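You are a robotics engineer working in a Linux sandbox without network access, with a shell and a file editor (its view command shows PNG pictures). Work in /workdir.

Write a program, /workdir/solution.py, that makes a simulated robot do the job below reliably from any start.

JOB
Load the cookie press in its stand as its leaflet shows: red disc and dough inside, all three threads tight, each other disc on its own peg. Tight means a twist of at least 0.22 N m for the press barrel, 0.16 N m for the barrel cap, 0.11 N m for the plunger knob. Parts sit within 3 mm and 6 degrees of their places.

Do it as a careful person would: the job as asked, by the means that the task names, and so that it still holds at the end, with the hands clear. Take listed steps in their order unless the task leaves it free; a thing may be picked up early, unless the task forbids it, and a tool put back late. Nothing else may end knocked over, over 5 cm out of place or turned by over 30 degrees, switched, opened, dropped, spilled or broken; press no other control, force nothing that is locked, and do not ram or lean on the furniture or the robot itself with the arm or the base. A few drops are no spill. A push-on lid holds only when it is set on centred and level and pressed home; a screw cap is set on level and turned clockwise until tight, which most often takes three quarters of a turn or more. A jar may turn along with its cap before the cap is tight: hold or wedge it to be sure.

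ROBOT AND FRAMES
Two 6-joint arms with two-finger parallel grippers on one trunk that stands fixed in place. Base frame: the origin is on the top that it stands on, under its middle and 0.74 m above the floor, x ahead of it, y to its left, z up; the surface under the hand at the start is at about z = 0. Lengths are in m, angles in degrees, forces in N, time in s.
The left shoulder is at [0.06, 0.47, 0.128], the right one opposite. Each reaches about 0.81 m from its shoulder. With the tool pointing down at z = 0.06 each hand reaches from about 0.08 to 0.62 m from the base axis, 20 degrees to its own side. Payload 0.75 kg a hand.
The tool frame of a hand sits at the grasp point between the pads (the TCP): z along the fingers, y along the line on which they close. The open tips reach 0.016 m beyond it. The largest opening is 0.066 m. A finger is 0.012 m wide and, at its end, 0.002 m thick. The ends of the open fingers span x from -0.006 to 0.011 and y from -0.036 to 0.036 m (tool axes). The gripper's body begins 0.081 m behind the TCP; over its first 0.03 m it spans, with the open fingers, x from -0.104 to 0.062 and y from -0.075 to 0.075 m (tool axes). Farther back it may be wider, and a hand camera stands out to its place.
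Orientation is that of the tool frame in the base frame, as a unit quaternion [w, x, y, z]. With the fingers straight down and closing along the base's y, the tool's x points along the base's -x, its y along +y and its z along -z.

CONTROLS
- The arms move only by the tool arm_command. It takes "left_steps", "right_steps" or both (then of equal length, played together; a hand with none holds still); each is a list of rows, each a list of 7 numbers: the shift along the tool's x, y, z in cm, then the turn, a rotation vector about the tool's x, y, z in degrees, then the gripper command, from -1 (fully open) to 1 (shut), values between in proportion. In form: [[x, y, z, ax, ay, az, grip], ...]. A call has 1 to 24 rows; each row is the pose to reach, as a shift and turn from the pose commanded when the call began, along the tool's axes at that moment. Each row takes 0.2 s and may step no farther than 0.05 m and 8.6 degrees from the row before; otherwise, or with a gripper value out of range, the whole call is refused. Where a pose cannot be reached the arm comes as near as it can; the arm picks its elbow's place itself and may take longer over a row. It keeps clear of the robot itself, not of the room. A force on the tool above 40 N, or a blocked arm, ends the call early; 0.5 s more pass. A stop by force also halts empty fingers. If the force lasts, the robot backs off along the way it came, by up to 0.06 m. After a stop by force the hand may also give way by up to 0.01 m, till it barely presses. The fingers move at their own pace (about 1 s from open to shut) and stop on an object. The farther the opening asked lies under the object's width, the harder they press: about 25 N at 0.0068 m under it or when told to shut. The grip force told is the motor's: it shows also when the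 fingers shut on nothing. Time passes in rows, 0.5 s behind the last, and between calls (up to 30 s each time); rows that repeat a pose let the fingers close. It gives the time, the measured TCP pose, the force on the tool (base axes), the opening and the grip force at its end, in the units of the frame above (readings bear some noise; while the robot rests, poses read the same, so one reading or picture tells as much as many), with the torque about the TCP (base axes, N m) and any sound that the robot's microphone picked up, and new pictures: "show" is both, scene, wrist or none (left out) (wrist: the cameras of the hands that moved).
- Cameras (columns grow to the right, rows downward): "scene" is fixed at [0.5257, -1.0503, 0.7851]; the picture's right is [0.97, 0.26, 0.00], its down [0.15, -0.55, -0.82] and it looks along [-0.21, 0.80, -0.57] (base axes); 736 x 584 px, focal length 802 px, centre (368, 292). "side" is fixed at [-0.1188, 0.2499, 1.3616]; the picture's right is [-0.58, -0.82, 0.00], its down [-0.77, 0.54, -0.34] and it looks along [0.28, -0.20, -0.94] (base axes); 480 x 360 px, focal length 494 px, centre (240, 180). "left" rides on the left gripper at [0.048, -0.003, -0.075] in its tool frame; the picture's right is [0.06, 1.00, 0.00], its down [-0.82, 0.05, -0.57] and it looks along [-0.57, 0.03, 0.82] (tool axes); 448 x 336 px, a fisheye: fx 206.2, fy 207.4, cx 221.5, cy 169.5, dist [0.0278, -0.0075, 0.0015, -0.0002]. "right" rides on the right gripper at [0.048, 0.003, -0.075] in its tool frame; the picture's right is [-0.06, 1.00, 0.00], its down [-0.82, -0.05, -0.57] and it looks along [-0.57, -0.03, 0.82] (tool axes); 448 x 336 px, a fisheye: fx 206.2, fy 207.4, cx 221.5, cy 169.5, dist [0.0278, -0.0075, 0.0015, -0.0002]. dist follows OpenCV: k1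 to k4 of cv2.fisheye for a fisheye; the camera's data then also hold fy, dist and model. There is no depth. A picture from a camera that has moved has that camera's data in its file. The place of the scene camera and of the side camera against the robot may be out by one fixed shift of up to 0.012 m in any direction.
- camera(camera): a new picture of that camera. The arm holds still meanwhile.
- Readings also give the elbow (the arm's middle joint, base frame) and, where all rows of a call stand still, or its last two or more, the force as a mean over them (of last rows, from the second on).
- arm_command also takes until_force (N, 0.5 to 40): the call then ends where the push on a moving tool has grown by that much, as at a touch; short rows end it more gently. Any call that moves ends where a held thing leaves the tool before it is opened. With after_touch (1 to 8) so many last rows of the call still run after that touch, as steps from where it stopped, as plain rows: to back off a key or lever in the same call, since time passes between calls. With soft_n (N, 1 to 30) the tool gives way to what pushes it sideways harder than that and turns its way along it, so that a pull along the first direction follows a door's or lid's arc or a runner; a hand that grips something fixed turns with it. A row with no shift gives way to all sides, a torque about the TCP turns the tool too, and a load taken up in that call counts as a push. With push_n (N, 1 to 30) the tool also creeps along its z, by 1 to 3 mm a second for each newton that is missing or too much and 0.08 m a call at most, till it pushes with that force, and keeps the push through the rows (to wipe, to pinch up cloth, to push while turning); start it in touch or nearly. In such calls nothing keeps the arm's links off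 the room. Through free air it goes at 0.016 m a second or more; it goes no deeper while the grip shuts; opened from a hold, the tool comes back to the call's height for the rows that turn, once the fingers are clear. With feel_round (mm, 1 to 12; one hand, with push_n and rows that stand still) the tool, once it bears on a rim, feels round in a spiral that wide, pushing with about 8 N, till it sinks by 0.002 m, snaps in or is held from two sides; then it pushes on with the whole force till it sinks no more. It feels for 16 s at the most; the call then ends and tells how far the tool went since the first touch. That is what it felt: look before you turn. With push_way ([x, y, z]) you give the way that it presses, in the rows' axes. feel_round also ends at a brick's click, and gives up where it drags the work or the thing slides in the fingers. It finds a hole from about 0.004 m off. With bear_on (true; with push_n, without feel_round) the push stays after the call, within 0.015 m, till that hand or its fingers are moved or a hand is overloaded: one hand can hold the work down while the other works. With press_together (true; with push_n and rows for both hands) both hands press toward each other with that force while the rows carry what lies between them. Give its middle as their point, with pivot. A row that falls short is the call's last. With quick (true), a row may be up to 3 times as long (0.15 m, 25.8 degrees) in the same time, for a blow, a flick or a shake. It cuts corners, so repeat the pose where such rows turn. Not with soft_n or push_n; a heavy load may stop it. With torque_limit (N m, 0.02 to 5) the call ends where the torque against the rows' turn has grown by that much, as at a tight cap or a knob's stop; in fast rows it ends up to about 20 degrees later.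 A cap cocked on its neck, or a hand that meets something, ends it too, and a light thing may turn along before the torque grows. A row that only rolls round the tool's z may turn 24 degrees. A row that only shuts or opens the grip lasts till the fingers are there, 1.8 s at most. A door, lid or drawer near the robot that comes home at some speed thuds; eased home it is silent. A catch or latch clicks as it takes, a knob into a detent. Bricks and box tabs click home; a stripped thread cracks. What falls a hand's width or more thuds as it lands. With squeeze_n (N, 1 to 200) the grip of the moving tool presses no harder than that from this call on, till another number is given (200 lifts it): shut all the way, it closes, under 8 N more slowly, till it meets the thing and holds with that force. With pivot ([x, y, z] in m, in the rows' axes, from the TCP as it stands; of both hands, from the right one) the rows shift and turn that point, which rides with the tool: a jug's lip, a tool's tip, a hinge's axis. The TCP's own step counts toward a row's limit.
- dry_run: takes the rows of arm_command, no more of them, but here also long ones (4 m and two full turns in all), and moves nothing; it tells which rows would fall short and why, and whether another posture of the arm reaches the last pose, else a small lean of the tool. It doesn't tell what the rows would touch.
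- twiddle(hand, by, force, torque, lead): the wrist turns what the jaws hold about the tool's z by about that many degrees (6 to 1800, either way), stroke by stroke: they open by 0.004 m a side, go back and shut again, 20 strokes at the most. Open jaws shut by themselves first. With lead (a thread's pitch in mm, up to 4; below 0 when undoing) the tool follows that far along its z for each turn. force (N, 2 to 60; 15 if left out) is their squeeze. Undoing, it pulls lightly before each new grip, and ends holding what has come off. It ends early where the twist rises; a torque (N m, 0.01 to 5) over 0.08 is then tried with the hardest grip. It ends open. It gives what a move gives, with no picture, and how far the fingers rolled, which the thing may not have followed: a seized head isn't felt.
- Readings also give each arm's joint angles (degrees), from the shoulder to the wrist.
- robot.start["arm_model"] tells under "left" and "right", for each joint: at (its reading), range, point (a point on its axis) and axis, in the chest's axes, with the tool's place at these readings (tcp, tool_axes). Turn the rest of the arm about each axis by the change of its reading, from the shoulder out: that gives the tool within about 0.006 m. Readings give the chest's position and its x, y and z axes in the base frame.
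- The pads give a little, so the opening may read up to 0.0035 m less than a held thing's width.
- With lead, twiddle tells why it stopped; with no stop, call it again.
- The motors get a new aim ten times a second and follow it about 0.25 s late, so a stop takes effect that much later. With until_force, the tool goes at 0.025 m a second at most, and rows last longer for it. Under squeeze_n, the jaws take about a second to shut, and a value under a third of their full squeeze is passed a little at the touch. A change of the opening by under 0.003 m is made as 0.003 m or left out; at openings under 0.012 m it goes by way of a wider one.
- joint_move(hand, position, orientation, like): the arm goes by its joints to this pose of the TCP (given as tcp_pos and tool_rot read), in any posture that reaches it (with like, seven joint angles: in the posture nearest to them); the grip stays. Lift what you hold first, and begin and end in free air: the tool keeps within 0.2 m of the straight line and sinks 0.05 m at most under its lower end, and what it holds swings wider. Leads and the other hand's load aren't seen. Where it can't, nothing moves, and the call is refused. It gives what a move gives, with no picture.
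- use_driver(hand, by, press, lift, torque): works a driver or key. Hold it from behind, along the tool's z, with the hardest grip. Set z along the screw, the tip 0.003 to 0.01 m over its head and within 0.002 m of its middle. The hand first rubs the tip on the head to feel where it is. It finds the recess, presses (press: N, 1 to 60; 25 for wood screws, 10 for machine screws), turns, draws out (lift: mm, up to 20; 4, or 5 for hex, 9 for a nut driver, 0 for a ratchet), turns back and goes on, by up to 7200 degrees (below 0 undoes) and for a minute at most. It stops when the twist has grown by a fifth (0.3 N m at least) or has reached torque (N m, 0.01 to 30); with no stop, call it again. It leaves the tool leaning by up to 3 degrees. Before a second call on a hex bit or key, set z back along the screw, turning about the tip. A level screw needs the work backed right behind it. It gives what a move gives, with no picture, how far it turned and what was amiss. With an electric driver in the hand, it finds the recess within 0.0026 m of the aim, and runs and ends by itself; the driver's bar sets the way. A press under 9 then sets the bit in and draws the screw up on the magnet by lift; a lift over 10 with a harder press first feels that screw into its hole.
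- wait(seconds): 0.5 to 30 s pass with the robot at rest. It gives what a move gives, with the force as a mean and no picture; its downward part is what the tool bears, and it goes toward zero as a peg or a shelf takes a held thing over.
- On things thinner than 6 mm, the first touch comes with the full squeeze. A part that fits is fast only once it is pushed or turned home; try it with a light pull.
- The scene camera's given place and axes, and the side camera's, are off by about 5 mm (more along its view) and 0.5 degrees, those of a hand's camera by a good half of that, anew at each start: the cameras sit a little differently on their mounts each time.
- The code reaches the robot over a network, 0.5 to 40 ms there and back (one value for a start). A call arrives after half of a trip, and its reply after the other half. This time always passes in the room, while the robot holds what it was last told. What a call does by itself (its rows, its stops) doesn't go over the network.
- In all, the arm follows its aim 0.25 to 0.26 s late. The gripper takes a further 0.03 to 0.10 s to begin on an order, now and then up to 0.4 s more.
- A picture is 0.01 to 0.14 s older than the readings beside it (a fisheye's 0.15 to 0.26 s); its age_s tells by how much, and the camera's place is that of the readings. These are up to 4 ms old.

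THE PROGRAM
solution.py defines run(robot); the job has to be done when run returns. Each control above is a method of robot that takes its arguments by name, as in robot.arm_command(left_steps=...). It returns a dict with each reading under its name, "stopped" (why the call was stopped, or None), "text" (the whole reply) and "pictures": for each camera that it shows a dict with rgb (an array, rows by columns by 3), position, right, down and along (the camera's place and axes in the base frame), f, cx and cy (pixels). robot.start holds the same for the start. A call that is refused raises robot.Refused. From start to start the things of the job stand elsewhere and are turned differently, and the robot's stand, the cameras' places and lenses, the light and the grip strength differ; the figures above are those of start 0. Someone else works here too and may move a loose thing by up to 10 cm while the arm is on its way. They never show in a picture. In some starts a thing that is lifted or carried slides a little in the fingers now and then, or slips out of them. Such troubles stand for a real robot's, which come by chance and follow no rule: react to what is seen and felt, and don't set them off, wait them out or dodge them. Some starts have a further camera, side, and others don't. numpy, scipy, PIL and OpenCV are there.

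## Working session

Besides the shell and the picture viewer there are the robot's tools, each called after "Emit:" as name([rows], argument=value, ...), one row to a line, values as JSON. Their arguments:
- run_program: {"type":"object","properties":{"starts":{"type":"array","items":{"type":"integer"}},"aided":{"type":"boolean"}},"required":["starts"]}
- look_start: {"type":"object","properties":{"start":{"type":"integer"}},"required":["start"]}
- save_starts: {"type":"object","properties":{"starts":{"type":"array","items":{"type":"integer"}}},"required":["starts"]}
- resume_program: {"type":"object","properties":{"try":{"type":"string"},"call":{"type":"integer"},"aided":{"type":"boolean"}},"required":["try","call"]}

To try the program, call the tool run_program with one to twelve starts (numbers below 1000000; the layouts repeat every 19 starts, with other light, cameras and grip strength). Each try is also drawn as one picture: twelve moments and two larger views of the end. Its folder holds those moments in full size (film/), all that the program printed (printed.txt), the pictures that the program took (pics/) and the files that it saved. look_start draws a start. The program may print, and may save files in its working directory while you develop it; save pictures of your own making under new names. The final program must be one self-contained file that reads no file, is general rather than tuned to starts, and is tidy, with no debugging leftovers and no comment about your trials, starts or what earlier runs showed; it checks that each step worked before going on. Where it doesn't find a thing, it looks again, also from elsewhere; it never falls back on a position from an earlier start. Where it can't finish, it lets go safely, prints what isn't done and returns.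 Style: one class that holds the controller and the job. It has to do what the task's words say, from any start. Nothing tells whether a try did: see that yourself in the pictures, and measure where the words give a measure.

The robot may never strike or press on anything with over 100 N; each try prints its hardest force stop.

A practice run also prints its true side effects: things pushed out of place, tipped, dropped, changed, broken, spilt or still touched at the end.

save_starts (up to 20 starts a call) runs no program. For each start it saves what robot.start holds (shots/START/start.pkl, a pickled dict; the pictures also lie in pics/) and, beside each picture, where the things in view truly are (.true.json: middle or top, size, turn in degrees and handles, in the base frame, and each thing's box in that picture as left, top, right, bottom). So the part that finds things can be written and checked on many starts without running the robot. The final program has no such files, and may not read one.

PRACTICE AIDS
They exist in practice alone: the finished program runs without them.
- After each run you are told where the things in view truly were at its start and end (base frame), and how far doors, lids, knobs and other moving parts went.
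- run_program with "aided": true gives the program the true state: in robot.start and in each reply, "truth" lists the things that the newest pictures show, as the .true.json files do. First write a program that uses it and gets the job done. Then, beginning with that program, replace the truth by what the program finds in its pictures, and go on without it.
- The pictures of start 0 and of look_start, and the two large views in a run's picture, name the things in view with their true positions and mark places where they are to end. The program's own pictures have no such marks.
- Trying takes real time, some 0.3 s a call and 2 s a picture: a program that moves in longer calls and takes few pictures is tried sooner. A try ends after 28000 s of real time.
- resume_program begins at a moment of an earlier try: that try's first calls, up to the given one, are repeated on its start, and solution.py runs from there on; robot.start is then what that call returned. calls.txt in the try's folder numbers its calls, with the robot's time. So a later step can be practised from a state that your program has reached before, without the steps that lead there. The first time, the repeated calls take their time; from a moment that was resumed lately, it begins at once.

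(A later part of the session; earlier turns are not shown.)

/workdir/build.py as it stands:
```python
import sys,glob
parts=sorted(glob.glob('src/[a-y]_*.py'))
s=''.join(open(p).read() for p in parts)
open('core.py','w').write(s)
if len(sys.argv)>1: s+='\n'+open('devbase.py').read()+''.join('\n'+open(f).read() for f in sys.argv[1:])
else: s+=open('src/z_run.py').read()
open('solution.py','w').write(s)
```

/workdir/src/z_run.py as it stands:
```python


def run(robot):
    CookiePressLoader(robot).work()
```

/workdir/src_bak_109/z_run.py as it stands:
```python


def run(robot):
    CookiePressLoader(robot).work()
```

```bash
cd /workdir && sed -n 20,150p src/e_hands2.py; grep -n "cap" runs/114_start179/log.txt | head -50
```

```text
        part = PARTS[name]
        frame, rise = self.home(name, part.release), self.clear_height(name) - part.release
        return self.stance(arm, frame, grasp, rise, [*self.touching(name, frame), *ignore], part.opening)

    def choose_grasp(self, name, frame, homeward=True):
        """The arm and grasp that best take a part from `frame` and, if `homeward`, bring it to its place."""
        part = PARTS[name]
        leans = {"barrel": (75, 65, -75), "knob": (30, 20, 40, 50)}.get(name, (0, 15, 30, 45, -20, 58))
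        if is_tipped(name, frame):
            leans = (45, -45, 58, 30, 75, 135, -135, 122, -122, 148)
        either_end = not self.barrel_end_known if name == "barrel" else name == "dough" and is_tipped(name, frame)
        frames = [frame, frame @ end_for_end(name)] if either_end else [frame]
        ignore = ["arm", *self.touching(name, frame)]
        best = SimpleNamespace(cost=np.inf)
        for arm, (rank, lean), frame in product(self.arms, enumerate(leans), frames):
            grasp = grasp_frame(part.grip, lean * DEG)
            pick = self.stance(arm, frame, grasp, self.headroom(name, frame) + 0.035, ignore, self.span(name, frame))
            cost = 0.4 * rank + pick.cost
            if cost < best.cost and homeward:
                cost += self.home_stance(arm, name, grasp, ["arm"]).cost
            if cost < best.cost:
                best = SimpleNamespace(cost=cost, arm=arm, grasp=grasp, frame=frame, tool=pick.tool)
        return best

    @staticmethod
    def on_tray(frame):
        return 0.002 < frame[2, 3] < 0.016 and tilt(frame) < 45 * DEG

    def on_stand(self, frame):
        return (np.abs(apply(inverse(self.stand), frame[:3, 3])[:2]) < STAND_HALF).all()

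    @staticmethod
    def span(name, frame):
        """How far the fingers open to take a part; one that has fallen over may have little room beside it."""
        return PARTS[name].opening if is_tipped(name, frame) else OPENING

    @staticmethod
    def headroom(name, frame):
        """How far over its grasp the fingertips are clear of a part."""
        return top(name, frame) - apply(frame, PARTS[name].grip * UP)[2] + 0.012

    # ------------------------------------------------------------ taking and putting

    def retarget(self, view, name, tool):
        """A grasp's tool pose, moved to where a picture shows the part; None if it doesn't show it.

        A part that has fallen over keeps the height that pictures from several sides have given it.
        """
        seen = self.sight(view, name, AFAR if is_tipped(name, self.places[name]) else NEAR)
        if seen is None:
            return None
        tool, self.places[name] = seen @ inverse(self.places[name]) @ tool, seen
        return tool

    def close_in(self, arm, name, tool, low):
        """Come down to `low` over a grasp, following the part by eye. Returns the grasp's tool pose, or None.

        A level hand doesn't see what is under it, so it looks at an upright barrel beforehand.
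        """
        heights = low + 0.035, low
        if name == "barrel" and tilt(self.places[name]) < 45 * DEG:
            view = self.overlook(arm, middle(name, self.places[name]), (0.17, 0.2, 0.24), (30, 15, 45, 0))
            if (tool := self.retarget(view, name, tool)) is None:
                return None
            heights = ()
        self.travel(arm, self.solve(arm, shifted(tool, (low + 0.035) * UP)))
        for height in heights:
            for _ in range(4):
                self.settle(arm, shifted(tool, height * UP), 0.0015)
                before, tool = tool, self.retarget(self.look(arm), name, tool)
                if tool is None:
                    return None
                if length((tool - before)[:3, 3]) < 0.004:
                    break
        return tool

    def vacate(self, name):
        """Note what a part leaves behind: a tray, or bare table."""
        frame = self.places[name]
        if self.on_tray(frame):
            self.trays.append(frame[:3, 3])
        elif not self.on_stand(frame):
            self.clutter[length((table_grid(CLUTTER_CELL, 0) - middle(name, frame))[..., :2]) < self.extent(name) + 0.025] = 0

    def take(self, name):
        """Pick a part up, if possible in a grasp that can bring it to its place. Returns the arm.

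        One that has fallen over is first set on its foot again, a quarter turn at a time.
        """
        for _ in range(6):
            plan = self.choose_grasp(name, self.places[name], homeward=not is_tipped(name, self.places[name]))
            if np.isinf(plan.cost):
                plan = self.choose_grasp(name, self.places[name], homeward=False)
            if np.isinf(plan.cost):
                self.lose(name)
                raise Trouble(f"no hand can get at the {name} part")
            arm, self.places[name] = plan.arm, plan.frame
            self.vacate(name)
            low = self.headroom(name, plan.frame)
            self.park(self.other(arm))
            self.set_fingers(arm, self.span(name, plan.frame))
            tool = self.close_in(arm, name, plan.tool, low)
            if tool is not None and self.grasp(arm, name, tool, low):
                if not is_tipped(name, plan.frame):
                    return arm
                self.sight_held(arm)
                self.set_down(arm)
            elif self.on_stand(plan.frame):
                self.lose(name)
                break
            self.search(arm, name)
        raise Trouble(f"the {name} part could not be picked up")

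    def grasp(self, arm, name, tool, low):
        """Go down round a part, shut the fingers and lift; False if they don't hold it."""
        part, span = PARTS[name], self.span(name, self.places[name])
        self.settle(arm, shifted(tool, low * UP))
        if self.sink(arm, tool, push=LIGHT_TOUCH if span < OPENING else np.inf) < 0.004:
            self.set_fingers(arm, 0, DOUGH_SQUEEZE if name == "dough" else 200)
            if abs(arm.gap - part.width + 0.001) < 0.004:
                arm.held, arm.grasp, arm.taken = name, inverse(self.tool(arm)) @ self.places[name], tool
                arm.grasp[1, 3] -= apply(arm.grasp, part.grip * UP)[1]
            else:
                self.set_fingers(arm, span)
        else:
            self.blocked.append(tool)
        self.glide(arm, shifted(tool, (low + 0.035) * UP), 0.01, free=False)
        return arm.held is not None

    def release(self, arm):
        """Let go and rise.
1: survey ring:5 red:3 barrel:4 dough:6 plunger:6 cap:4 knob:5 blue:2 green:4 yellow:3
97:Trying lay cap
98:   [373] sight cap 0.97/77 0.97/77 err [-4.6  1.1 -0.6] tilt 0.0
99:   [377] sight cap 0.99/82 0.99/82 err [-4.5  1.6 -0.2] tilt 0.0
100:   [380] sight cap 0.97/91 0.97/91 err [-4.3  1.5 -0.4] tilt 0.0
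102:   [384] grasp cap True gap 60.7
103:   [386] held cap 0.97/91 1.00/71 change [-0.2 -0.5 -0.1] 0.3 err [-4.5  1.8  0.9] foot 56.4 tilt 0.3 0 F [1.0, 0.6, -2.3]
105:   [408] INSPECT cap True 0.95 views 3 guess err [-4.7  1.5 -0.5] err [-4.5  1.6  0.1] tilt 179 180
106: plan cap 4.42 left lean 148
107:   [413] sight cap 1.00/184 1.00/184 err [-4.8  1.3  0.2] tilt 178.8
108:   [416] sight cap 1.00/184 1.00/184 err [-4.9  1.4  0.4] tilt 178.8
110:   [421] grasp cap True gap 61.0
111:   [423] held cap 1.00/184 0.99/170 change [-0.1  0.9 -0.4] 1.4 err [-5.1  2.   1.7] foot 75.2 tilt 178.1 180 F [-0.3, -0.5, -3.0]
113:   [432] SET DOWN cap tilt 90 180 err [-38.  -24.   21.4]
114:   [447] INSPECT cap True 0.95 views 3 guess err [-5.3  1.8 -0.5] err [-5.1  1.7  0.2] tilt 178 180
115: plan cap 3.54 left lean -135
116:   [453] sight cap 0.97/180 0.97/180 err [-5.4  1.   0.2] tilt 178.3
117:   [456] sight cap 0.88/196 0.89/196 err [-5.5  1.2  0.2] tilt 178.3
119:   [461] grasp cap True gap 60.7
120:   [463] held cap 0.89/196 1.00/57 change [ 0.1 -0.1 -0.3] 1.5 err [-4.8  1.2  0.9] foot 74.4 tilt 179.5 180 F [0.1, -0.7, -2.4]
122:   [469] SET DOWN cap tilt 90 94 err [-9.  11.  -0.6]
123:   [484] INSPECT cap True 0.83 views 3 guess err [  3.   -3.  -22.5] err [-4.7  1.   0.3] tilt 96 96
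124: plan cap 3.28 right lean -45
125:   [492] sight cap 0.54/78 0.54/82 err [-5.9 -1.8  0.3] tilt 95.6
126:   [495] sight cap 0.54/196 0.33/195 err [-6.4 -2.9  0.2] tilt 95.6
128:   [501] grasp cap True gap 61.0
129:   [503] held cap 0.91/182 0.82/183 change [ 2.4 -1.1  3.2] 7.0 err [-3.5  1.7 -3.9] foot 108.9 tilt 102.5 103 F [-0.7, -0.2, -2.1]
131:   [511] SET DOWN cap tilt 90 93 err [-1.   4.  -0.6]
132:   [526] INSPECT cap True 0.97 views 3 guess err [-43.2  -0.5 -22.5] err [-42.   -0.3 -24.3] tilt 178 93
133: plan cap 3.55 right lean -135
134:   [531] sight cap 0.97/180 0.97/180 err [-43.4  -1.1 -24.4] tilt 177.6
135:   [534] sight cap 0.87/196 0.87/196 err [-43.5  -0.8 -24.2] tilt 177.6
137:   [538] grasp cap True gap 61.0
138:   [540] held cap 0.87/196 0.98/59 change [ 0.  -0.5  0.9] 2.1 err [-4.9  1.8 -2.2] foot 71.3 tilt 179.0 179 F [0.2, 1.0, -2.8]
141:   [549] SET DOWN cap tilt 90 180 err [-44.   12.   21.4]
142:   [565] INSPECT cap True 0.95 views 3 guess err [-3.1  1.2 -0.5] err [-2.4  1.2 -1.4] tilt 178 180
143: plan cap 3.73 right lean -135
144:   [571] sight cap 0.96/182 0.96/182 err [-3.3  0.7 -1.3] tilt 177.7
145:   [574] sight cap 0.87/196 0.88/196 err [-3.2  0.5 -1.1] tilt 177.7
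147:   [579] grasp cap True gap 60.2
148:   [581] held cap 0.88/196 1.00/75 change [ 0.2 -1.   0.3] 2.3 err [-4.   1.  -1.3] foot 74.2 tilt 179.0 180 F [-0.7, -0.1, -2.5]
150:   [587] SET DOWN cap tilt 90 180 err [-42.   -4.   21.4]
151:   [602] INSPECT cap True 0.96 views 3 guess err [-2.5  1.7 -0.5] err [-1.7  2.  -1.8] tilt 178 180
152: plan cap 3.87 right lean -135
153:   [608] sight cap 0.98/181 0.98/181 err [-2.2  0.8 -1.7] tilt 178.4
154:   [611] sight cap 0.89/195 0.89/195 err [-2.1  0.7 -1.4] tilt 178.4
156:   [615] grasp cap True gap 60.2
157:   [617] held cap 0.89/195 1.00/70 change [ 0.9 -0.9 -0.1] 1.8 err [-3.7  1.3 -0.8] foot 72.7 tilt 179.5 180 F [-0.2, -0.6, -1.3]
160:   [624] SET DOWN cap tilt 90 96 err [-6.   6.  -0.6]
161:   [639] INSPECT cap True 0.86 views 3 guess err [-3.6  2.  -0.3] err [-2.1  2.2 -2.2] tilt 95 96
```

```bash
cd /workdir && python3 build.py && wc -l solution.py && awk 'length>130' solution.py | wc -l && grep -n -i -E "truth|open\(|pickle|start [0-9]|debug" solution.py | head; python3 -m pyflakes solution.py 2>/dev/null | head; python3 -c "import ast;ast.parse(open('solution.py').read());print('ok')"; cp solution.py solution_115.py; cp -r src src_bak_115; grep -n "print(" solution.py
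```

```text
2154 solution.py
0
ok
2123:                print(f"Trying again: {trouble}.")
2146:            print(f"Giving up: {trouble}.")
2150:        print(f"Not done: {', '.join(undone)}." if undone else "The cookie press is loaded.")
```

Emit:
run_program(starts=[188,189,190,191,192,193,194,195,196,197,198,202])

```text
start 188: the program ran to its end; ended at 1653 s after 1216 calls; force stops 0; side effects: none; picture: runs/115_start188/film.png
truly, at the start (base frame, m): press stand middle [0.31, -0.02, 0.028], turned -90.0 degrees; nose ring middle [0.454, 0.093, 0.01], turned 52.0 degrees; blue disc middle [0.174, -0.288, 0.016], turned -81.0 degrees; red disc middle [0.247, -0.276, 0.016], turned -81.0 degrees; green disc middle [0.32, -0.265, 0.016], turned -81.0 degrees; yellow disc middle [0.393, -0.253, 0.016], turned -81.0 degrees; chilled dough log middle [0.303, 0.274, 0.034], turned -106.0 degrees; press plunger middle [0.449, -0.115, 0.045], turned 23.0 degrees; press barrel middle [0.171, 0.101, 0.026], turned 41.0 degrees; barrel cap middle [0.495, 0.309, 0.009], turned -143.0 degrees; plunger knob middle [0.133, -0.049, 0.016], turned 169.0 degrees; ribbed drainer middle [0.283, -0.271, 0.007], turned -81.0 degrees; white saucer middle [0.303, 0.274, 0.007], turned -106.0 degrees; press leaflet middle [0.623, -0.035, 0.133], turned -90.0 degrees; sugar bee middle [0.305, -0.53, 0.038], turned 0.0 degrees; cake pillar middle [0.357, -0.53, 0.05], turned -90.0 degrees
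truly, at the end (base frame, m): press stand middle [0.309, -0.023, 0.028], turned -90.0 degrees; nose ring middle [0.309, 0.046, 0.032], turned 29.0 degrees; blue disc middle [0.34, -0.035, 0.041], turned -156.0 degrees; red disc middle [0.309, 0.045, 0.028], turned -72.0 degrees; green disc middle [0.278, -0.034, 0.041], turned 100.0 degrees; yellow disc middle [0.309, -0.1, 0.041], turned -50.0 degrees; chilled dough log middle [0.31, 0.045, 0.061], turned -139.0 degrees; press plunger middle [0.309, 0.046, 0.136], turned 180.0 degrees; press barrel middle [0.309, 0.046, 0.081], turned -68.0 degrees; barrel cap middle [0.309, 0.046, 0.128], turned -14.0 degrees; plunger knob middle [0.309, 0.046, 0.185], turned -29.0 degrees; sugar bee middle [0.305, -0.53, 0.038], turned 0.0 degrees; sugar bee middle [0.253, -0.53, 0.038], turned 0.0 degrees; cake pillar middle [0.357, -0.53, 0.05], turned -90.0 degrees; sugar bee middle [0.305, -0.585, 0.038], turned 0.0 degrees; sugar bee middle [0.253, -0.585, 0.038], turned 0.0 degrees
Trying again: the barrel's thread did not catch, so its other end goes down.
The cookie press is loaded.

start 189: the program ran to its end; ended at 1757 s after 1251 calls; force stops 0; side effects: none; picture: runs/115_start189/film.png
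truly, at the start (base frame, m): press stand middle [0.259, 0.034, 0.028], turned -93.0 degrees; nose ring middle [0.12, 0.03, 0.01], turned 37.0 degrees; blue disc middle [0.152, -0.216, 0.016], turned -87.0 degrees; red disc middle [0.226, -0.212, 0.016], turned -87.0 degrees; green disc middle [0.3, -0.209, 0.016], turned -87.0 degrees; yellow disc middle [0.374, -0.205, 0.016], turned -87.0 degrees; chilled dough log middle [0.207, 0.379, 0.034], turned -84.0 degrees; press plunger middle [0.373, 0.065, 0.045], turned 7.0 degrees; press barrel middle [0.045, 0.183, 0.026], turned 121.0 degrees; barrel cap middle [0.397, -0.047, 0.009], turned -37.0 degrees; plunger knob middle [0.083, -0.057, 0.016], turned 102.0 degrees; ribbed drainer middle [0.263, -0.21, 0.007], turned -87.0 degrees; press leaflet middle [0.584, 0.07, 0.133], turned -90.0 degrees; white saucer middle [0.207, 0.379, 0.007], turned -84.0 degrees; cake pillar middle [0.307, -0.48, 0.05], turned -90.0 degrees; sugar bee middle [0.255, -0.48, 0.038], turned 0.0 degrees
truly, at the end (base frame, m): press stand middle [0.251, 0.029, 0.028], turned -90.0 degrees; nose ring middle [0.251, 0.098, 0.032], turned 4.0 degrees; blue disc middle [0.283, 0.018, 0.041], turned -147.0 degrees; red disc middle [0.251, 0.097, 0.028], turned -60.0 degrees; green disc middle [0.219, 0.019, 0.041], turned -178.0 degrees; yellow disc middle [0.251, -0.048, 0.041], turned -58.0 degrees; chilled dough log middle [0.252, 0.096, 0.061], turned -129.0 degrees; press plunger middle [0.251, 0.097, 0.136], turned 152.0 degrees; press barrel middle [0.251, 0.098, 0.081], turned -86.0 degrees; barrel cap middle [0.251, 0.098, 0.128], turned 142.0 degrees; plunger knob middle [0.251, 0.097, 0.185], turned 6.0 degrees; cake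 pillar middle [0.307, -0.48, 0.05], turned -90.0 degrees; sugar bee middle [0.255, -0.48, 0.038], turned 0.0 degrees; sugar bee middle [0.203, -0.48, 0.038], turned 0.0 degrees; cake pillar middle [0.307, -0.535, 0.05], turned -90.0 degrees; sugar bee middle [0.255, -0.535, 0.038], turned 0.0 degrees
Trying again: the barrel's thread did not catch, so its other end goes down.
The cookie press is loaded.

start 190: the program ran to its end; ended at 1536 s after 1118 calls; force stops 0; side effects: none; picture: runs/115_start190/film.png
truly, at the start (base frame, m): press stand middle [0.207, -0.053, 0.028], turned 155.0 degrees; nose ring middle [0.43, 0.34, 0.01], turned -38.0 degrees; blue disc middle [0.233, -0.242, 0.016], turned -112.0 degrees; red disc middle [0.302, -0.269, 0.016], turned -112.0 degrees; green disc middle [0.371, -0.297, 0.016], turned -112.0 degrees; yellow disc middle [0.44, -0.324, 0.016], turned -112.0 degrees; chilled dough log middle [0.257, 0.248, 0.034], turned -75.0 degrees; press plunger middle [0.138, 0.115, 0.045], turned 68.0 degrees; press barrel middle [0.482, 0.205, 0.026], turned -3.0 degrees; barrel cap middle [0.26, 0.122, 0.009], turned 175.0 degrees; plunger knob middle [0.39, 0.127, 0.016], turned -73.0 degrees; white saucer middle [0.257, 0.248, 0.007], turned -75.0 degrees; ribbed drainer middle [0.337, -0.283, 0.007], turned -112.0 degrees; press leaflet middle [0.634, -0.03, 0.133], turned -90.0 degrees
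truly, at the end (base frame, m): press stand middle [0.206, -0.056, 0.028], turned 154.0 degrees; nose ring middle [0.267, -0.085, 0.032], turned -112.0 degrees; blue disc middle [0.18, -0.08, 0.041], turned 28.0 degrees; red disc middle [0.267, -0.085, 0.028], turned -66.0 degrees; green disc middle [0.209, -0.023, 0.041], turned -18.0 degrees; yellow disc middle [0.138, -0.023, 0.041], turned 12.0 degrees; chilled dough log middle [0.266, -0.084, 0.061], turned 82.0 degrees; press plunger middle [0.266, -0.085, 0.136], turned -153.0 degrees; press barrel middle [0.267, -0.085, 0.081], turned -79.0 degrees; barrel cap middle [0.267, -0.085, 0.128], turned -30.0 degrees; plunger knob middle [0.266, -0.085, 0.185], turned 59.0 degrees; sugar bee middle [0.305, -0.58, 0.038], turned 0.0 degrees; sugar bee middle [0.253, -0.58, 0.038], turned 0.0 degrees; cake pillar middle [0.357, -0.58, 0.05], turned -90.0 degrees; ribbed drainer middle [0.337, -0.283, 0.007], turned -112.0 degrees; sugar bee middle [0.305, -0.635, 0.038], turned 0.0 degrees
Trying again: the barrel's thread did not catch, so its other end goes down.
The cookie press is loaded.

start 191: the program ran to its end; ended at 1652 s after 1275 calls; force stops 0; side effects: none; picture: runs/115_start191/film.png
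truly, at the start (base frame, m): press stand middle [0.296, -0.085, 0.028], turned -144.0 degrees; nose ring middle [0.125, 0.127, 0.01], turned -96.0 degrees; blue disc middle [0.233, -0.29, 0.016], turned -97.0 degrees; red disc middle [0.306, -0.299, 0.016], turned -97.0 degrees; green disc middle [0.379, -0.309, 0.016], turned -97.0 degrees; yellow disc middle [0.453, -0.318, 0.016], turned -97.0 degrees; chilled dough log middle [0.228, 0.275, 0.034], turned -99.0 degrees; press plunger middle [0.484, -0.033, 0.045], turned 63.0 degrees; press barrel middle [0.449, 0.154, 0.026], turned 11.0 degrees; barrel cap middle [0.248, 0.104, 0.009], turned -51.0 degrees; plunger knob middle [0.489, -0.16, 0.016], turned -69.0 degrees; ribbed drainer middle [0.343, -0.304, 0.007], turned -97.0 degrees; white saucer middle [0.228, 0.275, 0.007], turned -99.0 degrees; press leaflet middle [0.634, -0.03, 0.133], turned -90.0 degrees; cake pillar middle [0.357, -0.58, 0.05], turned -90.0 degrees; sugar bee middle [0.305, -0.58, 0.038], turned 0.0 degrees
truly, at the end (base frame, m): press stand middle [0.295, -0.088, 0.028], turned -145.0 degrees; nose ring middle [0.35, -0.049, 0.032], turned -81.0 degrees; blue disc middle [0.304, -0.122, 0.041], turned 162.0 degrees; red disc middle [0.351, -0.049, 0.028], turned -68.0 degrees; green disc middle [0.267, -0.07, 0.041], turned 42.0 degrees; yellow disc middle [0.233, -0.131, 0.041], turned -48.0 degrees; chilled dough log middle [0.348, -0.05, 0.061], turned 66.0 degrees; press plunger middle [0.349, -0.05, 0.136], turned -108.0 degrees; press barrel middle [0.35, -0.049, 0.081], turned -60.0 degrees; barrel cap middle [0.35, -0.049, 0.128], turned 108.0 degrees; plunger knob middle [0.349, -0.05, 0.185], turned 137.0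 degrees; sugar bee middle [0.305, -0.58, 0.038], turned 0.0 degrees; sugar bee middle [0.253, -0.58, 0.038], turned 0.0 degrees; cake pillar middle [0.357, -0.58, 0.05], turned -90.0 degrees; ribbed drainer middle [0.343, -0.304, 0.007], turned -97.0 degrees; white saucer middle [0.228, 0.275, 0.007], turned -99.0 degrees
Trying again: the barrel's thread did not catch, so its other end goes down.
The cookie press is loaded.

start 192: the program ran to its end; ended at 1566 s after 1148 calls; force stops 0; side effects: none; picture: runs/115_start192/film.png
truly, at the start (base frame, m): press stand middle [0.312, 0.003, 0.028], turned -91.0 degrees; nose ring middle [0.168, -0.015, 0.01], turned -60.0 degrees; blue disc middle [0.245, -0.319, 0.016], turned -77.0 degrees; red disc middle [0.317, -0.303, 0.016], turned -77.0 degrees; green disc middle [0.389, -0.286, 0.016], turned -77.0 degrees; yellow disc middle [0.461, -0.27, 0.016], turned -77.0 degrees; chilled dough log middle [0.275, 0.29, 0.034], turned -90.0 degrees; press plunger middle [0.22, 0.41, 0.045], turned 17.0 degrees; press barrel middle [0.283, 0.188, 0.026], turned 43.0 degrees; barrel cap middle [0.168, 0.118, 0.009], turned 169.0 degrees; plunger knob middle [0.391, 0.309, 0.016], turned 86.0 degrees; white saucer middle [0.275, 0.29, 0.007], turned -90.0 degrees; press leaflet middle [0.634, 0.02, 0.133], turned -90.0 degrees; ribbed drainer middle [0.353, -0.295, 0.007], turned -77.0 degrees
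truly, at the end (base frame, m): press stand middle [0.312, -0.001, 0.028], turned -91.0 degrees; nose ring middle [0.312, 0.067, 0.032], turned -54.0 degrees; blue disc middle [0.342, -0.014, 0.041], turned -153.0 degrees; red disc middle [0.312, 0.066, 0.028], turned -57.0 degrees; green disc middle [0.28, -0.013, 0.041], turned 103.0 degrees; yellow disc middle [0.311, -0.075, 0.041], turned -47.0 degrees; chilled dough log middle [0.311, 0.066, 0.061], turned -116.0 degrees; press plunger middle [0.312, 0.068, 0.136], turned 126.0 degrees; press barrel middle [0.312, 0.067, 0.081], turned -83.0 degrees; barrel cap middle [0.312, 0.067, 0.128], turned -2.0 degrees; plunger knob middle [0.312, 0.068, 0.185], turned -144.0 degrees; sugar bee middle [0.253, -0.53, 0.038], turned 0.0 degrees; sugar bee middle [0.305, -0.53, 0.038], turned 0.0 degrees; cake pillar middle [0.357, -0.53, 0.05], turned -90.0 degrees; sugar bee middle [0.253, -0.585, 0.038], turned 0.0 degrees; sugar bee middle [0.305, -0.585, 0.038], turned 0.0 degrees
Trying again: the barrel's thread did not catch, so its other end goes down.
The cookie press is loaded.

start 193: the program ran to its end; ended at 1572 s after 1157 calls; force stops 0; side effects: none; picture: runs/115_start193/film.png
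truly, at the start (base frame, m): press stand middle [0.303, -0.02, 0.028], turned -92.0 degrees; nose ring middle [0.159, 0.016, 0.01], turned 44.0 degrees; blue disc middle [0.202, -0.26, 0.016], turned -97.0 degrees; red disc middle [0.276, -0.269, 0.016], turned -97.0 degrees; green disc middle [0.349, -0.278, 0.016], turned -97.0 degrees; yellow disc middle [0.423, -0.287, 0.016], turned -97.0 degrees; chilled dough log middle [0.212, 0.29, 0.034], turned -88.0 degrees; press plunger middle [0.37, 0.175, 0.045], turned 158.0 degrees; press barrel middle [0.479, 0.101, 0.026], turned -125.0 degrees; barrel cap middle [0.339, 0.345, 0.009], turned 74.0 degrees; plunger knob middle [0.43, -0.022, 0.016], turned 68.0 degrees; ribbed drainer middle [0.312, -0.274, 0.007], turned -97.0 degrees; white saucer middle [0.212, 0.29, 0.007], turned -88.0 degrees; press leaflet middle [0.634, 0.02, 0.133], turned -90.0 degrees; sugar bee middle [0.305, -0.53, 0.038], turned 0.0 degrees; cake pillar middle [0.357, -0.53, 0.05], turned -90.0 degrees
truly, at the end (base frame, m): press stand middle [0.303, -0.022, 0.028], turned -92.0 degrees; nose ring middle [0.304, 0.047, 0.032], turned 47.0 degrees; blue disc middle [0.333, -0.035, 0.041], turned -144.0 degrees; red disc middle [0.306, 0.047, 0.028], turned -65.0 degrees; green disc middle [0.271, -0.032, 0.041], turned 96.0 degrees; yellow disc middle [0.3, -0.097, 0.041], turned -54.0 degrees; chilled dough log middle [0.302, 0.046, 0.061], turned -128.0 degrees; press plunger middle [0.304, 0.047, 0.136], turned -97.0 degrees; press barrel middle [0.304, 0.047, 0.081], turned -78.0 degrees; barrel cap middle [0.304, 0.047, 0.128], turned -141.0 degrees; plunger knob middle [0.304, 0.047, 0.185], turned -140.0 degrees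; sugar bee middle [0.305, -0.53, 0.038], turned 0.0 degrees; sugar bee middle [0.253, -0.53, 0.038], turned 0.0 degrees; cake pillar middle [0.357, -0.53, 0.05], turned -90.0 degrees; sugar bee middle [0.305, -0.585, 0.038], turned 0.0 degrees; sugar bee middle [0.253, -0.585, 0.038], turned 0.0 degrees
Trying again: the barrel's thread did not catch, so its other end goes down.
The cookie press is loaded.

start 194: the program ran to its end; ended at 1420 s after 1013 calls; force stops 0; side effects: none; picture: runs/115_start194/film.png
truly, at the start (base frame, m): press stand middle [0.31, 0.03, 0.028], turned -90.0 degrees; nose ring middle [0.139, 0.027, 0.01], turned -38.0 degrees; blue disc middle [0.225, -0.264, 0.016], turned -82.0 degrees; red disc middle [0.299, -0.254, 0.016], turned -82.0 degrees; green disc middle [0.372, -0.244, 0.016], turned -82.0 degrees; yellow disc middle [0.445, -0.235, 0.016], turned -82.0 degrees; chilled dough log middle [0.298, 0.379, 0.034], turned -55.0 degrees; press plunger middle [0.428, -0.031, 0.045], turned 177.0 degrees; press barrel middle [0.465, 0.359, 0.026], turned 113.0 degrees; barrel cap middle [0.292, 0.252, 0.009], turned 76.0 degrees; plunger knob middle [0.108, 0.221, 0.016], turned -19.0 degrees; white saucer middle [0.298, 0.379, 0.007], turned -55.0 degrees; ribbed drainer middle [0.335, -0.249, 0.007], turned -82.0 degrees; press leaflet middle [0.604, 0.065, 0.133], turned -87.0 degrees
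truly, at the end (base frame, m): press stand middle [0.312, 0.027, 0.028], turned -90.0 degrees; nose ring middle [0.312, 0.096, 0.032], turned -36.0 degrees; blue disc middle [0.344, 0.015, 0.041], turned -143.0 degrees; red disc middle [0.311, 0.096, 0.028], turned -65.0 degrees; green disc middle [0.28, 0.015, 0.041], turned 97.0 degrees; yellow disc middle [0.31, -0.048, 0.041], turned -53.0 degrees; chilled dough log middle [0.311, 0.098, 0.061], turned -125.0 degrees; press plunger middle [0.311, 0.096, 0.136], turned -39.0 degrees; press barrel middle [0.312, 0.096, 0.081], turned -71.0 degrees; barrel cap middle [0.312, 0.096, 0.128], turned -132.0 degrees; plunger knob middle [0.311, 0.096, 0.185], turned -51.0 degrees; sugar bee middle [0.253, -0.48, 0.038], turned 0.0 degrees; sugar bee middle [0.305, -0.48, 0.038], turned 0.0 degrees; cake pillar middle [0.357, -0.48, 0.05], turned -90.0 degrees; sugar bee middle [0.253, -0.535, 0.038], turned 0.0 degrees; sugar bee middle [0.305, -0.535, 0.038], turned 0.0 degrees
Trying again: the barrel's thread did not catch, so its other end goes down.
The cookie press is loaded.

start 195: the program ran to its end; ended at 583 s after 438 calls; force stops 0; side effects: none; picture: runs/115_start195/film.png
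truly, at the start (base frame, m): press stand middle [0.297, -0.053, 0.028], turned -95.0 degrees; nose ring middle [0.449, 0.263, 0.01], turned -160.0 degrees; blue disc middle [0.212, -0.289, 0.016], turned -89.0 degrees; red disc middle [0.286, -0.287, 0.016], turned -89.0 degrees; green disc middle [0.36, -0.286, 0.016], turned -89.0 degrees; yellow disc middle [0.434, -0.284, 0.016], turned -89.0 degrees; chilled dough log middle [0.232, 0.307, 0.034], turned -70.0 degrees; press plunger middle [0.367, 0.381, 0.045], turned -3.0 degrees; press barrel middle [0.127, 0.042, 0.026], turned -98.0 degrees; barrel cap middle [0.438, -0.09, 0.009], turned -146.0 degrees; plunger knob middle [0.428, 0.092, 0.016], turned 14.0 degrees; press leaflet middle [0.612, 0.063, 0.133], turned -89.0 degrees; ribbed drainer middle [0.323, -0.287, 0.007], turned -89.0 degrees; white saucer middle [0.232, 0.307, 0.007], turned -70.0 degrees; sugar bee middle [0.305, -0.53, 0.038], turned 0.0 degrees; cake pillar middle [0.357, -0.53, 0.05], turned -90.0 degrees
truly, at the end (base frame, m): press stand middle [0.299, -0.056, 0.028], turned -95.0 degrees; nose ring middle [0.306, 0.011, 0.032], turned 170.0 degrees; blue disc middle [0.212, -0.289, 0.016], turned -89.0 degrees; red disc middle [0.304, 0.01, 0.028], turned -55.0 degrees; green disc middle [0.36, -0.286, 0.016], turned -89.0 degrees; yellow disc middle [0.434, -0.284, 0.016], turned -89.0 degrees; chilled dough log middle [0.232, 0.307, 0.034], turned -70.0 degrees; press plunger middle [0.367, 0.381, 0.045], turned -3.0 degrees; press barrel middle [0.306, 0.011, 0.086], turned 118.0 degrees; barrel cap middle [0.438, -0.09, 0.009], turned -146.0 degrees; plunger knob middle [0.428, 0.092, 0.016], turned 14.0 degrees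; sugar bee middle [0.253, -0.53, 0.038], turned 0.0 degrees; sugar bee middle [0.305, -0.53, 0.038], turned 0.0 degrees; cake pillar middle [0.357, -0.53, 0.05], turned -90.0 degrees; sugar bee middle [0.253, -0.585, 0.038], turned 0.0 degrees; sugar bee middle [0.305, -0.585, 0.038], turned 0.0 degrees
Trying again: the barrel part is not in its place.
Trying again: the barrel part is not in its place.
Trying again: the barrel part is not in its place.
Trying again: the barrel part is not in its place.
Trying again: the barrel part is not in its place.
Trying again: the barrel part is not in its place.
Trying again: the barrel part is not in its place.
Giving up: the barrel part is not in its place.
Not done: screw the barrel part, put the dough part, put the plunger part, put the cap part, screw the cap part, put the knob part, screw the knob part, put the blue part, put the green part, put the yellow part.

start 196: the program ran to its end; ended at 1560 s after 1160 calls; force stops 0; side effects: none; picture: runs/115_start196/film.png
truly, at the start (base frame, m): press stand middle [0.321, -0.058, 0.028], turned 16.0 degrees; nose ring middle [0.04, 0.137, 0.01], turned 18.0 degrees; blue disc middle [0.088, -0.23, 0.016], turned -97.0 degrees; red disc middle [0.161, -0.239, 0.016], turned -97.0 degrees; green disc middle [0.235, -0.248, 0.016], turned -97.0 degrees; yellow disc middle [0.308, -0.256, 0.016], turned -97.0 degrees; chilled dough log middle [0.241, 0.235, 0.034], turned -85.0 degrees; press plunger middle [0.418, 0.241, 0.045], turned -28.0 degrees; press barrel middle [0.222, 0.378, 0.026], turned -125.0 degrees; barrel cap middle [0.381, 0.114, 0.009], turned -34.0 degrees; plunger knob middle [0.113, -0.035, 0.016], turned -75.0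 degrees; white saucer middle [0.241, 0.235, 0.007], turned -85.0 degrees; ribbed drainer middle [0.198, -0.243, 0.007], turned -97.0 degrees; press leaflet middle [0.576, -0.017, 0.133], turned -90.0 degrees
truly, at the end (base frame, m): press stand middle [0.319, -0.059, 0.028], turned 16.0 degrees; nose ring middle [0.253, -0.078, 0.032], turned -28.0 degrees; blue disc middle [0.321, -0.025, 0.041], turned -35.0 degrees; red disc middle [0.254, -0.079, 0.028], turned -72.0 degrees; green disc middle [0.339, -0.087, 0.041], turned -155.0 degrees; yellow disc middle [0.392, -0.038, 0.041], turned -65.0 degrees; chilled dough log middle [0.251, -0.079, 0.061], turned -114.0 degrees; press plunger middle [0.253, -0.078, 0.136], turned 48.0 degrees; press barrel middle [0.253, -0.078, 0.081], turned -90.0 degrees; barrel cap middle [0.253, -0.078, 0.128], turned 129.0 degrees; plunger knob middle [0.253, -0.078, 0.185], turned 16.0 degrees; cake pillar middle [0.307, -0.58, 0.05], turned -90.0 degrees; sugar bee middle [0.255, -0.58, 0.038], turned 0.0 degrees; sugar bee middle [0.203, -0.58, 0.038], turned 0.0 degrees; cake pillar middle [0.307, -0.635, 0.05], turned -90.0 degrees; sugar bee middle [0.255, -0.635, 0.038], turned 0.0 degrees
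Trying again: the barrel's thread did not catch, so its other end goes down.
The cookie press is loaded.

start 197: the program ran to its end; ended at 494 s after 412 calls; force stops 0; side effects: none; picture: runs/115_start197/film.png
truly, at the start (base frame, m): press stand middle [0.373, 0.019, 0.028], turned -170.0 degrees; nose ring middle [0.271, 0.182, 0.01], turned -169.0 degrees; blue disc middle [0.236, -0.232, 0.016], turned -84.0 degrees; red disc middle [0.31, -0.224, 0.016], turned -84.0 degrees; green disc middle [0.384, -0.216, 0.016], turned -84.0 degrees; yellow disc middle [0.457, -0.207, 0.016], turned -84.0 degrees; chilled dough log middle [0.249, 0.329, 0.034], turned -88.0 degrees; press plunger middle [0.485, 0.273, 0.045], turned -108.0 degrees; press barrel middle [0.137, -0.009, 0.026], turned -109.0 degrees; barrel cap middle [0.457, 0.16, 0.009], turned 68.0 degrees; plunger knob middle [0.4, -0.107, 0.016], turned -96.0 degrees; ribbed drainer middle [0.347, -0.22, 0.007], turned -84.0 degrees; press leaflet middle [0.618, 0.013, 0.133], turned -89.0 degrees; white saucer middle [0.249, 0.329, 0.007], turned -88.0 degrees; cake pillar middle [0.357, -0.53, 0.05], turned -90.0 degrees; sugar bee middle [0.305, -0.53, 0.038], turned 0.0 degrees
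truly, at the end (base frame, m): press stand middle [0.375, 0.017, 0.028], turned -171.0 degrees; nose ring middle [0.443, 0.027, 0.034], turned -157.0 degrees; blue disc middle [0.236, -0.232, 0.016], turned -84.0 degrees; red disc middle [0.444, 0.028, 0.03], turned 140.0 degrees; green disc middle [0.384, -0.216, 0.016], turned -84.0 degrees; yellow disc middle [0.457, -0.207, 0.016], turned -84.0 degrees; chilled dough log middle [0.249, 0.329, 0.034], turned -88.0 degrees; press plunger middle [0.485, 0.273, 0.045], turned -108.0 degrees; press barrel middle [0.086, -0.022, 0.026], turned 163.0 degrees; barrel cap middle [0.457, 0.16, 0.009], turned 68.0 degrees; plunger knob middle [0.4, -0.107, 0.016], turned -96.0 degrees; sugar bee middle [0.253, -0.53, 0.038], turned 0.0 degrees; sugar bee middle [0.305, -0.53, 0.038], turned 0.0 degrees; cake pillar middle [0.357, -0.53, 0.05], turned -90.0 degrees; sugar bee middle [0.253, -0.585, 0.038], turned 0.0 degrees; sugar bee middle [0.305, -0.585, 0.038], turned 0.0 degrees
Trying again: the barrel part slipped from the fingers.
Trying again: no hand can get at the barrel part.
Trying again: no hand can get at the barrel part.
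Trying again: no hand can get at the barrel part.
Trying again: no hand can get at the barrel part.
Trying again: no hand can get at the barrel part.
Trying again: no hand can get at the barrel part.
Giving up: no hand can get at the barrel part.
Not done: put the barrel part, screw the barrel part, put the dough part, put the plunger part, put the cap part, screw the cap part, put the knob part, screw the knob part, put the blue part, put the green part, put the yellow part.

start 198: the program ran to its end; ended at 1637 s after 1180 calls; force stops 0; side effects: none; picture: runs/115_start198/film.png
truly, at the start (base frame, m): press stand middle [0.392, -0.106, 0.028], turned 175.0 degrees; nose ring middle [0.457, 0.223, 0.01], turned -145.0 degrees; blue disc middle [0.205, -0.253, 0.016], turned -87.0 degrees; red disc middle [0.279, -0.249, 0.016], turned -87.0 degrees; green disc middle [0.353, -0.245, 0.016], turned -87.0 degrees; yellow disc middle [0.427, -0.241, 0.016], turned -87.0 degrees; chilled dough log middle [0.282, 0.306, 0.034], turned -88.0 degrees; press plunger middle [0.341, 0.054, 0.045], turned -178.0 degrees; press barrel middle [0.207, 0.002, 0.026], turned 57.0 degrees; barrel cap middle [0.355, 0.133, 0.009], turned -100.0 degrees; plunger knob middle [0.132, 0.119, 0.016], turned -107.0 degrees; ribbed drainer middle [0.316, -0.247, 0.007], turned -87.0 degrees; press leaflet middle [0.634, 0.02, 0.133], turned -90.0 degrees; white saucer middle [0.282, 0.306, 0.007], turned -88.0 degrees; sugar bee middle [0.305, -0.53, 0.038], turned 0.0 degrees; sugar bee middle [0.253, -0.53, 0.038], turned 0.0 degrees
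truly, at the end (base frame, m): press stand middle [0.397, -0.103, 0.028], turned 176.0 degrees; nose ring middle [0.464, -0.108, 0.032], turned 61.0 degrees; blue disc middle [0.384, -0.136, 0.041], turned 118.0 degrees; red disc middle [0.464, -0.109, 0.028], turned -82.0 degrees; green disc middle [0.388, -0.071, 0.041], turned -2.0 degrees; yellow disc middle [0.321, -0.096, 0.041], turned -91.0 degrees; chilled dough log middle [0.466, -0.109, 0.061], turned 34.0 degrees; press plunger middle [0.463, -0.109, 0.136], turned 74.0 degrees; press barrel middle [0.464, -0.108, 0.081], turned -115.0 degrees; barrel cap middle [0.464, -0.108, 0.128], turned 63.0 degrees; plunger knob middle [0.463, -0.109, 0.185], turned 114.0 degrees; sugar bee middle [0.305, -0.53, 0.038], turned 0.0 degrees; sugar bee middle [0.253, -0.53, 0.038], turned 0.0 degrees; cake pillar middle [0.357, -0.53, 0.05], turned -90.0 degrees; sugar bee middle [0.305, -0.585, 0.038], turned 0.0 degrees; sugar bee middle [0.253, -0.585, 0.038], turned 0.0 degrees
The cookie press is loaded.

start 202: the program ran to its end; ended at 1373 s after 993 calls; force stops 0; side effects: none; picture: runs/115_start202/film.png
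truly, at the start (base frame, m): press stand middle [0.254, -0.075, 0.028], turned 151.0 degrees; nose ring middle [0.208, 0.136, 0.01], turned 82.0 degrees; blue disc middle [0.192, -0.282, 0.016], turned -92.0 degrees; red disc middle [0.266, -0.284, 0.016], turned -92.0 degrees; green disc middle [0.34, -0.287, 0.016], turned -92.0 degrees; yellow disc middle [0.414, -0.289, 0.016], turned -92.0 degrees; chilled dough log middle [0.331, 0.341, 0.034], turned -61.0 degrees; press plunger middle [0.469, -0.084, 0.045], turned 41.0 degrees; press barrel middle [0.433, 0.135, 0.026], turned -3.0 degrees; barrel cap middle [0.295, 0.17, 0.009], turned 104.0 degrees; plunger knob middle [0.459, 0.299, 0.016], turned 31.0 degrees; ribbed drainer middle [0.303, -0.285, 0.007], turned -92.0 degrees; white saucer middle [0.331, 0.341, 0.007], turned -61.0 degrees; press leaflet middle [0.634, 0.02, 0.133], turned -90.0 degrees; cake pillar middle [0.357, -0.53, 0.05], turned -90.0 degrees; sugar bee middle [0.305, -0.53, 0.038], turned 0.0 degrees
truly, at the end (base frame, m): press stand middle [0.253, -0.076, 0.028], turned 150.0 degrees; nose ring middle [0.311, -0.109, 0.032], turned 53.0 degrees; blue disc middle [0.226, -0.098, 0.041], turned 86.0 degrees; red disc middle [0.31, -0.111, 0.028], turned -82.0 degrees; green disc middle [0.258, -0.041, 0.041], turned -31.0 degrees; yellow disc middle [0.187, -0.038, 0.041], turned -1.0 degrees; chilled dough log middle [0.309, -0.109, 0.061], turned 87.0 degrees; press plunger middle [0.31, -0.11, 0.136], turned -159.0 degrees; press barrel middle [0.311, -0.109, 0.081], turned -87.0 degrees; barrel cap middle [0.311, -0.109, 0.128], turned -104.0 degrees; plunger knob middle [0.31, -0.11, 0.185], turned -39.0 degrees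; sugar bee middle [0.253, -0.53, 0.038], turned 0.0 degrees; sugar bee middle [0.305, -0.53, 0.038], turned 0.0 degrees; cake pillar middle [0.357, -0.53, 0.05], turned -90.0 degrees; sugar bee middle [0.253, -0.585, 0.038], turned 0.0 degrees; sugar bee middle [0.305, -0.585, 0.038], turned 0.0 degrees
The cookie press is loaded.
```

```bash
cd /workdir && cat src/g_job.py && tail -60 runs/115_start195/calls.txt | cut -c1-170; ls runs/115_start195/pics | tail -30
```

```text
    # ------------------------------------------------------------ the job

    def nearest_arm(self, frame):
        return min(self.arms, key=lambda arm: length((self.tool(arm) - frame)[:3, 3]))

    def seen_aside(self, name):
        """Whether a part that isn't in its seat was seen close to it."""
        return not np.allclose(self.places[name][:2], self.home(name, 0)[:2])

    def find_again(self, name):
        """Look for a lost part, first in its seat if it was last over the stand. Returns whether it sits there."""
        arm, last = self.nearest_arm(self.places.get(name, self.stand)), self.places.get(name)
        if last is not None and self.on_stand(last):
            if (seated := self.is_seated(arm, name)) or (self.seen_aside(name) and self.inspect(name, self.places[name])):
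                return seated
            self.places[name] = last
        self.search(arm, name)
        return False

    def put(self, name):
        """Take a part, bring it to its place and see that it sits there."""
        if not ((name in self.lost or name not in self.places) and self.find_again(name)):
            arm = self.take(name)
            self.insert(arm)
            if name == "red" and not self.is_seated(arm, "ring"):
                self.lose(name)
                self.reject("ring")
            if not self.is_seated(arm, name):
                self.reject(name)
        self.lost.discard(name)
        self.placed.append(name)
        if PARTS[name].receiver == "barrel":
            self.review()

    def reject(self, name):
        """A part has to be put in again, and looked for first unless it was seen beside its seat."""
        if name in self.placed:
            self.placed.remove(name)
        if not self.seen_aside(name):
            self.lose(name)
        raise Trouble(f"the {name} part does not sit in its place")

    def withdraw(self):
        """Free both hands and draw them back, the higher one first."""
        for arm in self.arms:
            if arm.held:
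                self.set_down(arm)
            self.set_fingers(arm, OPENING)
        for arm in sorted(self.arms, key=lambda each: -self.tool(each)[2, 3]):
            with suppress(Trouble):
                self.park(arm)

    def review(self):
        """Look whether the open press has been tipped out of its well; then it is put in again, by its barrel."""
        if "barrel" in self.tight and "barrel" in self.placed and "cap" not in self.placed:
            if not self.is_seated(self.nearest_arm(self.stand), "barrel"):
                self.reject("barrel")

    def attempt(self, step):
        """Do a step; after trouble of any kind, withdraw and begin it again."""
        for number in range(1, ATTEMPTS + 1):
            try:
                if number > 1:
                    self.withdraw()
                    self.review()
                return step()
            except Exception as trouble:
                if number == ATTEMPTS:
                    raise
                print(f"Trying again: {trouble}.")

    def steps_left(self):
        """What the leaflet still asks for, in its order."""
        return [(verb, name) for name in PARTS for verb, done in (("put", self.placed), ("screw", self.tight))
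                if name not in done and (verb == "put" or name in THREADS)]

    def advance(self):
        verb, name = self.steps_left()[0]
        (self.put if verb == "put" else self.screw)(name)

    def load_press(self):
        self.attempt(self.calibrate)
        self.attempt(self.take_stock)
        for _ in range(2 * len(PARTS)):
            if self.steps_left():
                self.attempt(self.advance)

    def work(self):
        """Do the job; whatever comes of it, end with empty hands that are out of the way."""
        try:
            self.load_press()
        except Exception as trouble:
            print(f"Giving up: {trouble}.")
        with suppress(Trouble, self.robot.Refused):
            self.withdraw()
        undone = [f"{verb} the {name} part" for verb, name in self.steps_left()]
        print(f"Not done: {', '.join(undone)}." if undone else "The cookie press is loaded.")
378 489.9 s arm_command
379 491.5 s arm_command
380 494.0 s arm_command
381 495.7 s arm_command
382 497.9 s joint_move
383 498.9 s wait
384 498.9 s camera
385 500.2 s arm_command
386 501.7 s arm_command
387 503.1 s arm_command
388 505.2 s arm_command
389 506.5 s arm_command
390 507.8 s arm_command
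391 508.8 s arm_command
392 511.2 s joint_move
393 513.0 s arm_command
394 515.9 s joint_move
395 517.7 s arm_command
396 519.0 s arm_command
397 521.0 s joint_move
398 522.0 s wait
399 522.0 s camera
400 524.1 s joint_move
401 525.2 s arm_command
402 526.7 s arm_command
403 529.2 s arm_command
404 531.4 s joint_move
405 532.4 s wait
406 532.4 s camera
407 533.7 s arm_command
408 535.3 s arm_command
409 536.6 s arm_command
410 538.7 s arm_command
411 540.0 s arm_command
412 541.3 s arm_command
413 543.8 s joint_move
414 545.6 s arm_command
415 548.4 s joint_move
416 550.2 s arm_command
417 551.5 s arm_command
418 553.5 s joint_move
419 554.5 s wait
420 554.5 s camera
421 556.6 s joint_move
422 557.7 s arm_command
423 559.2 s arm_command
424 561.8 s arm_command
425 563.5 s arm_command
426 565.6 s joint_move
427 566.6 s wait
428 566.6 s camera
429 568.0 s arm_command
430 569.5 s arm_command
431 570.8 s arm_command
432 572.9 s arm_command
433 574.2 s arm_command
434 575.5 s arm_command
435 578.0 s joint_move
436 579.8 s arm_command
437 582.7 s joint_move
309_right.json
309_right.png
324_left.json
324_left.png
332_right.json
332_right.png
347_left.json
347_left.png
355_right.json
355_right.png
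371_left.json
371_left.png
380_right.json
380_right.png
395_left.json
395_left.png
405_right.json
405_right.png
420_left.json
420_left.png
428_right.json
428_right.png
444_left.json
444_left.png
451_right.json
451_right.png
466_left.json
466_left.png
475_right.json
475_right.png
```

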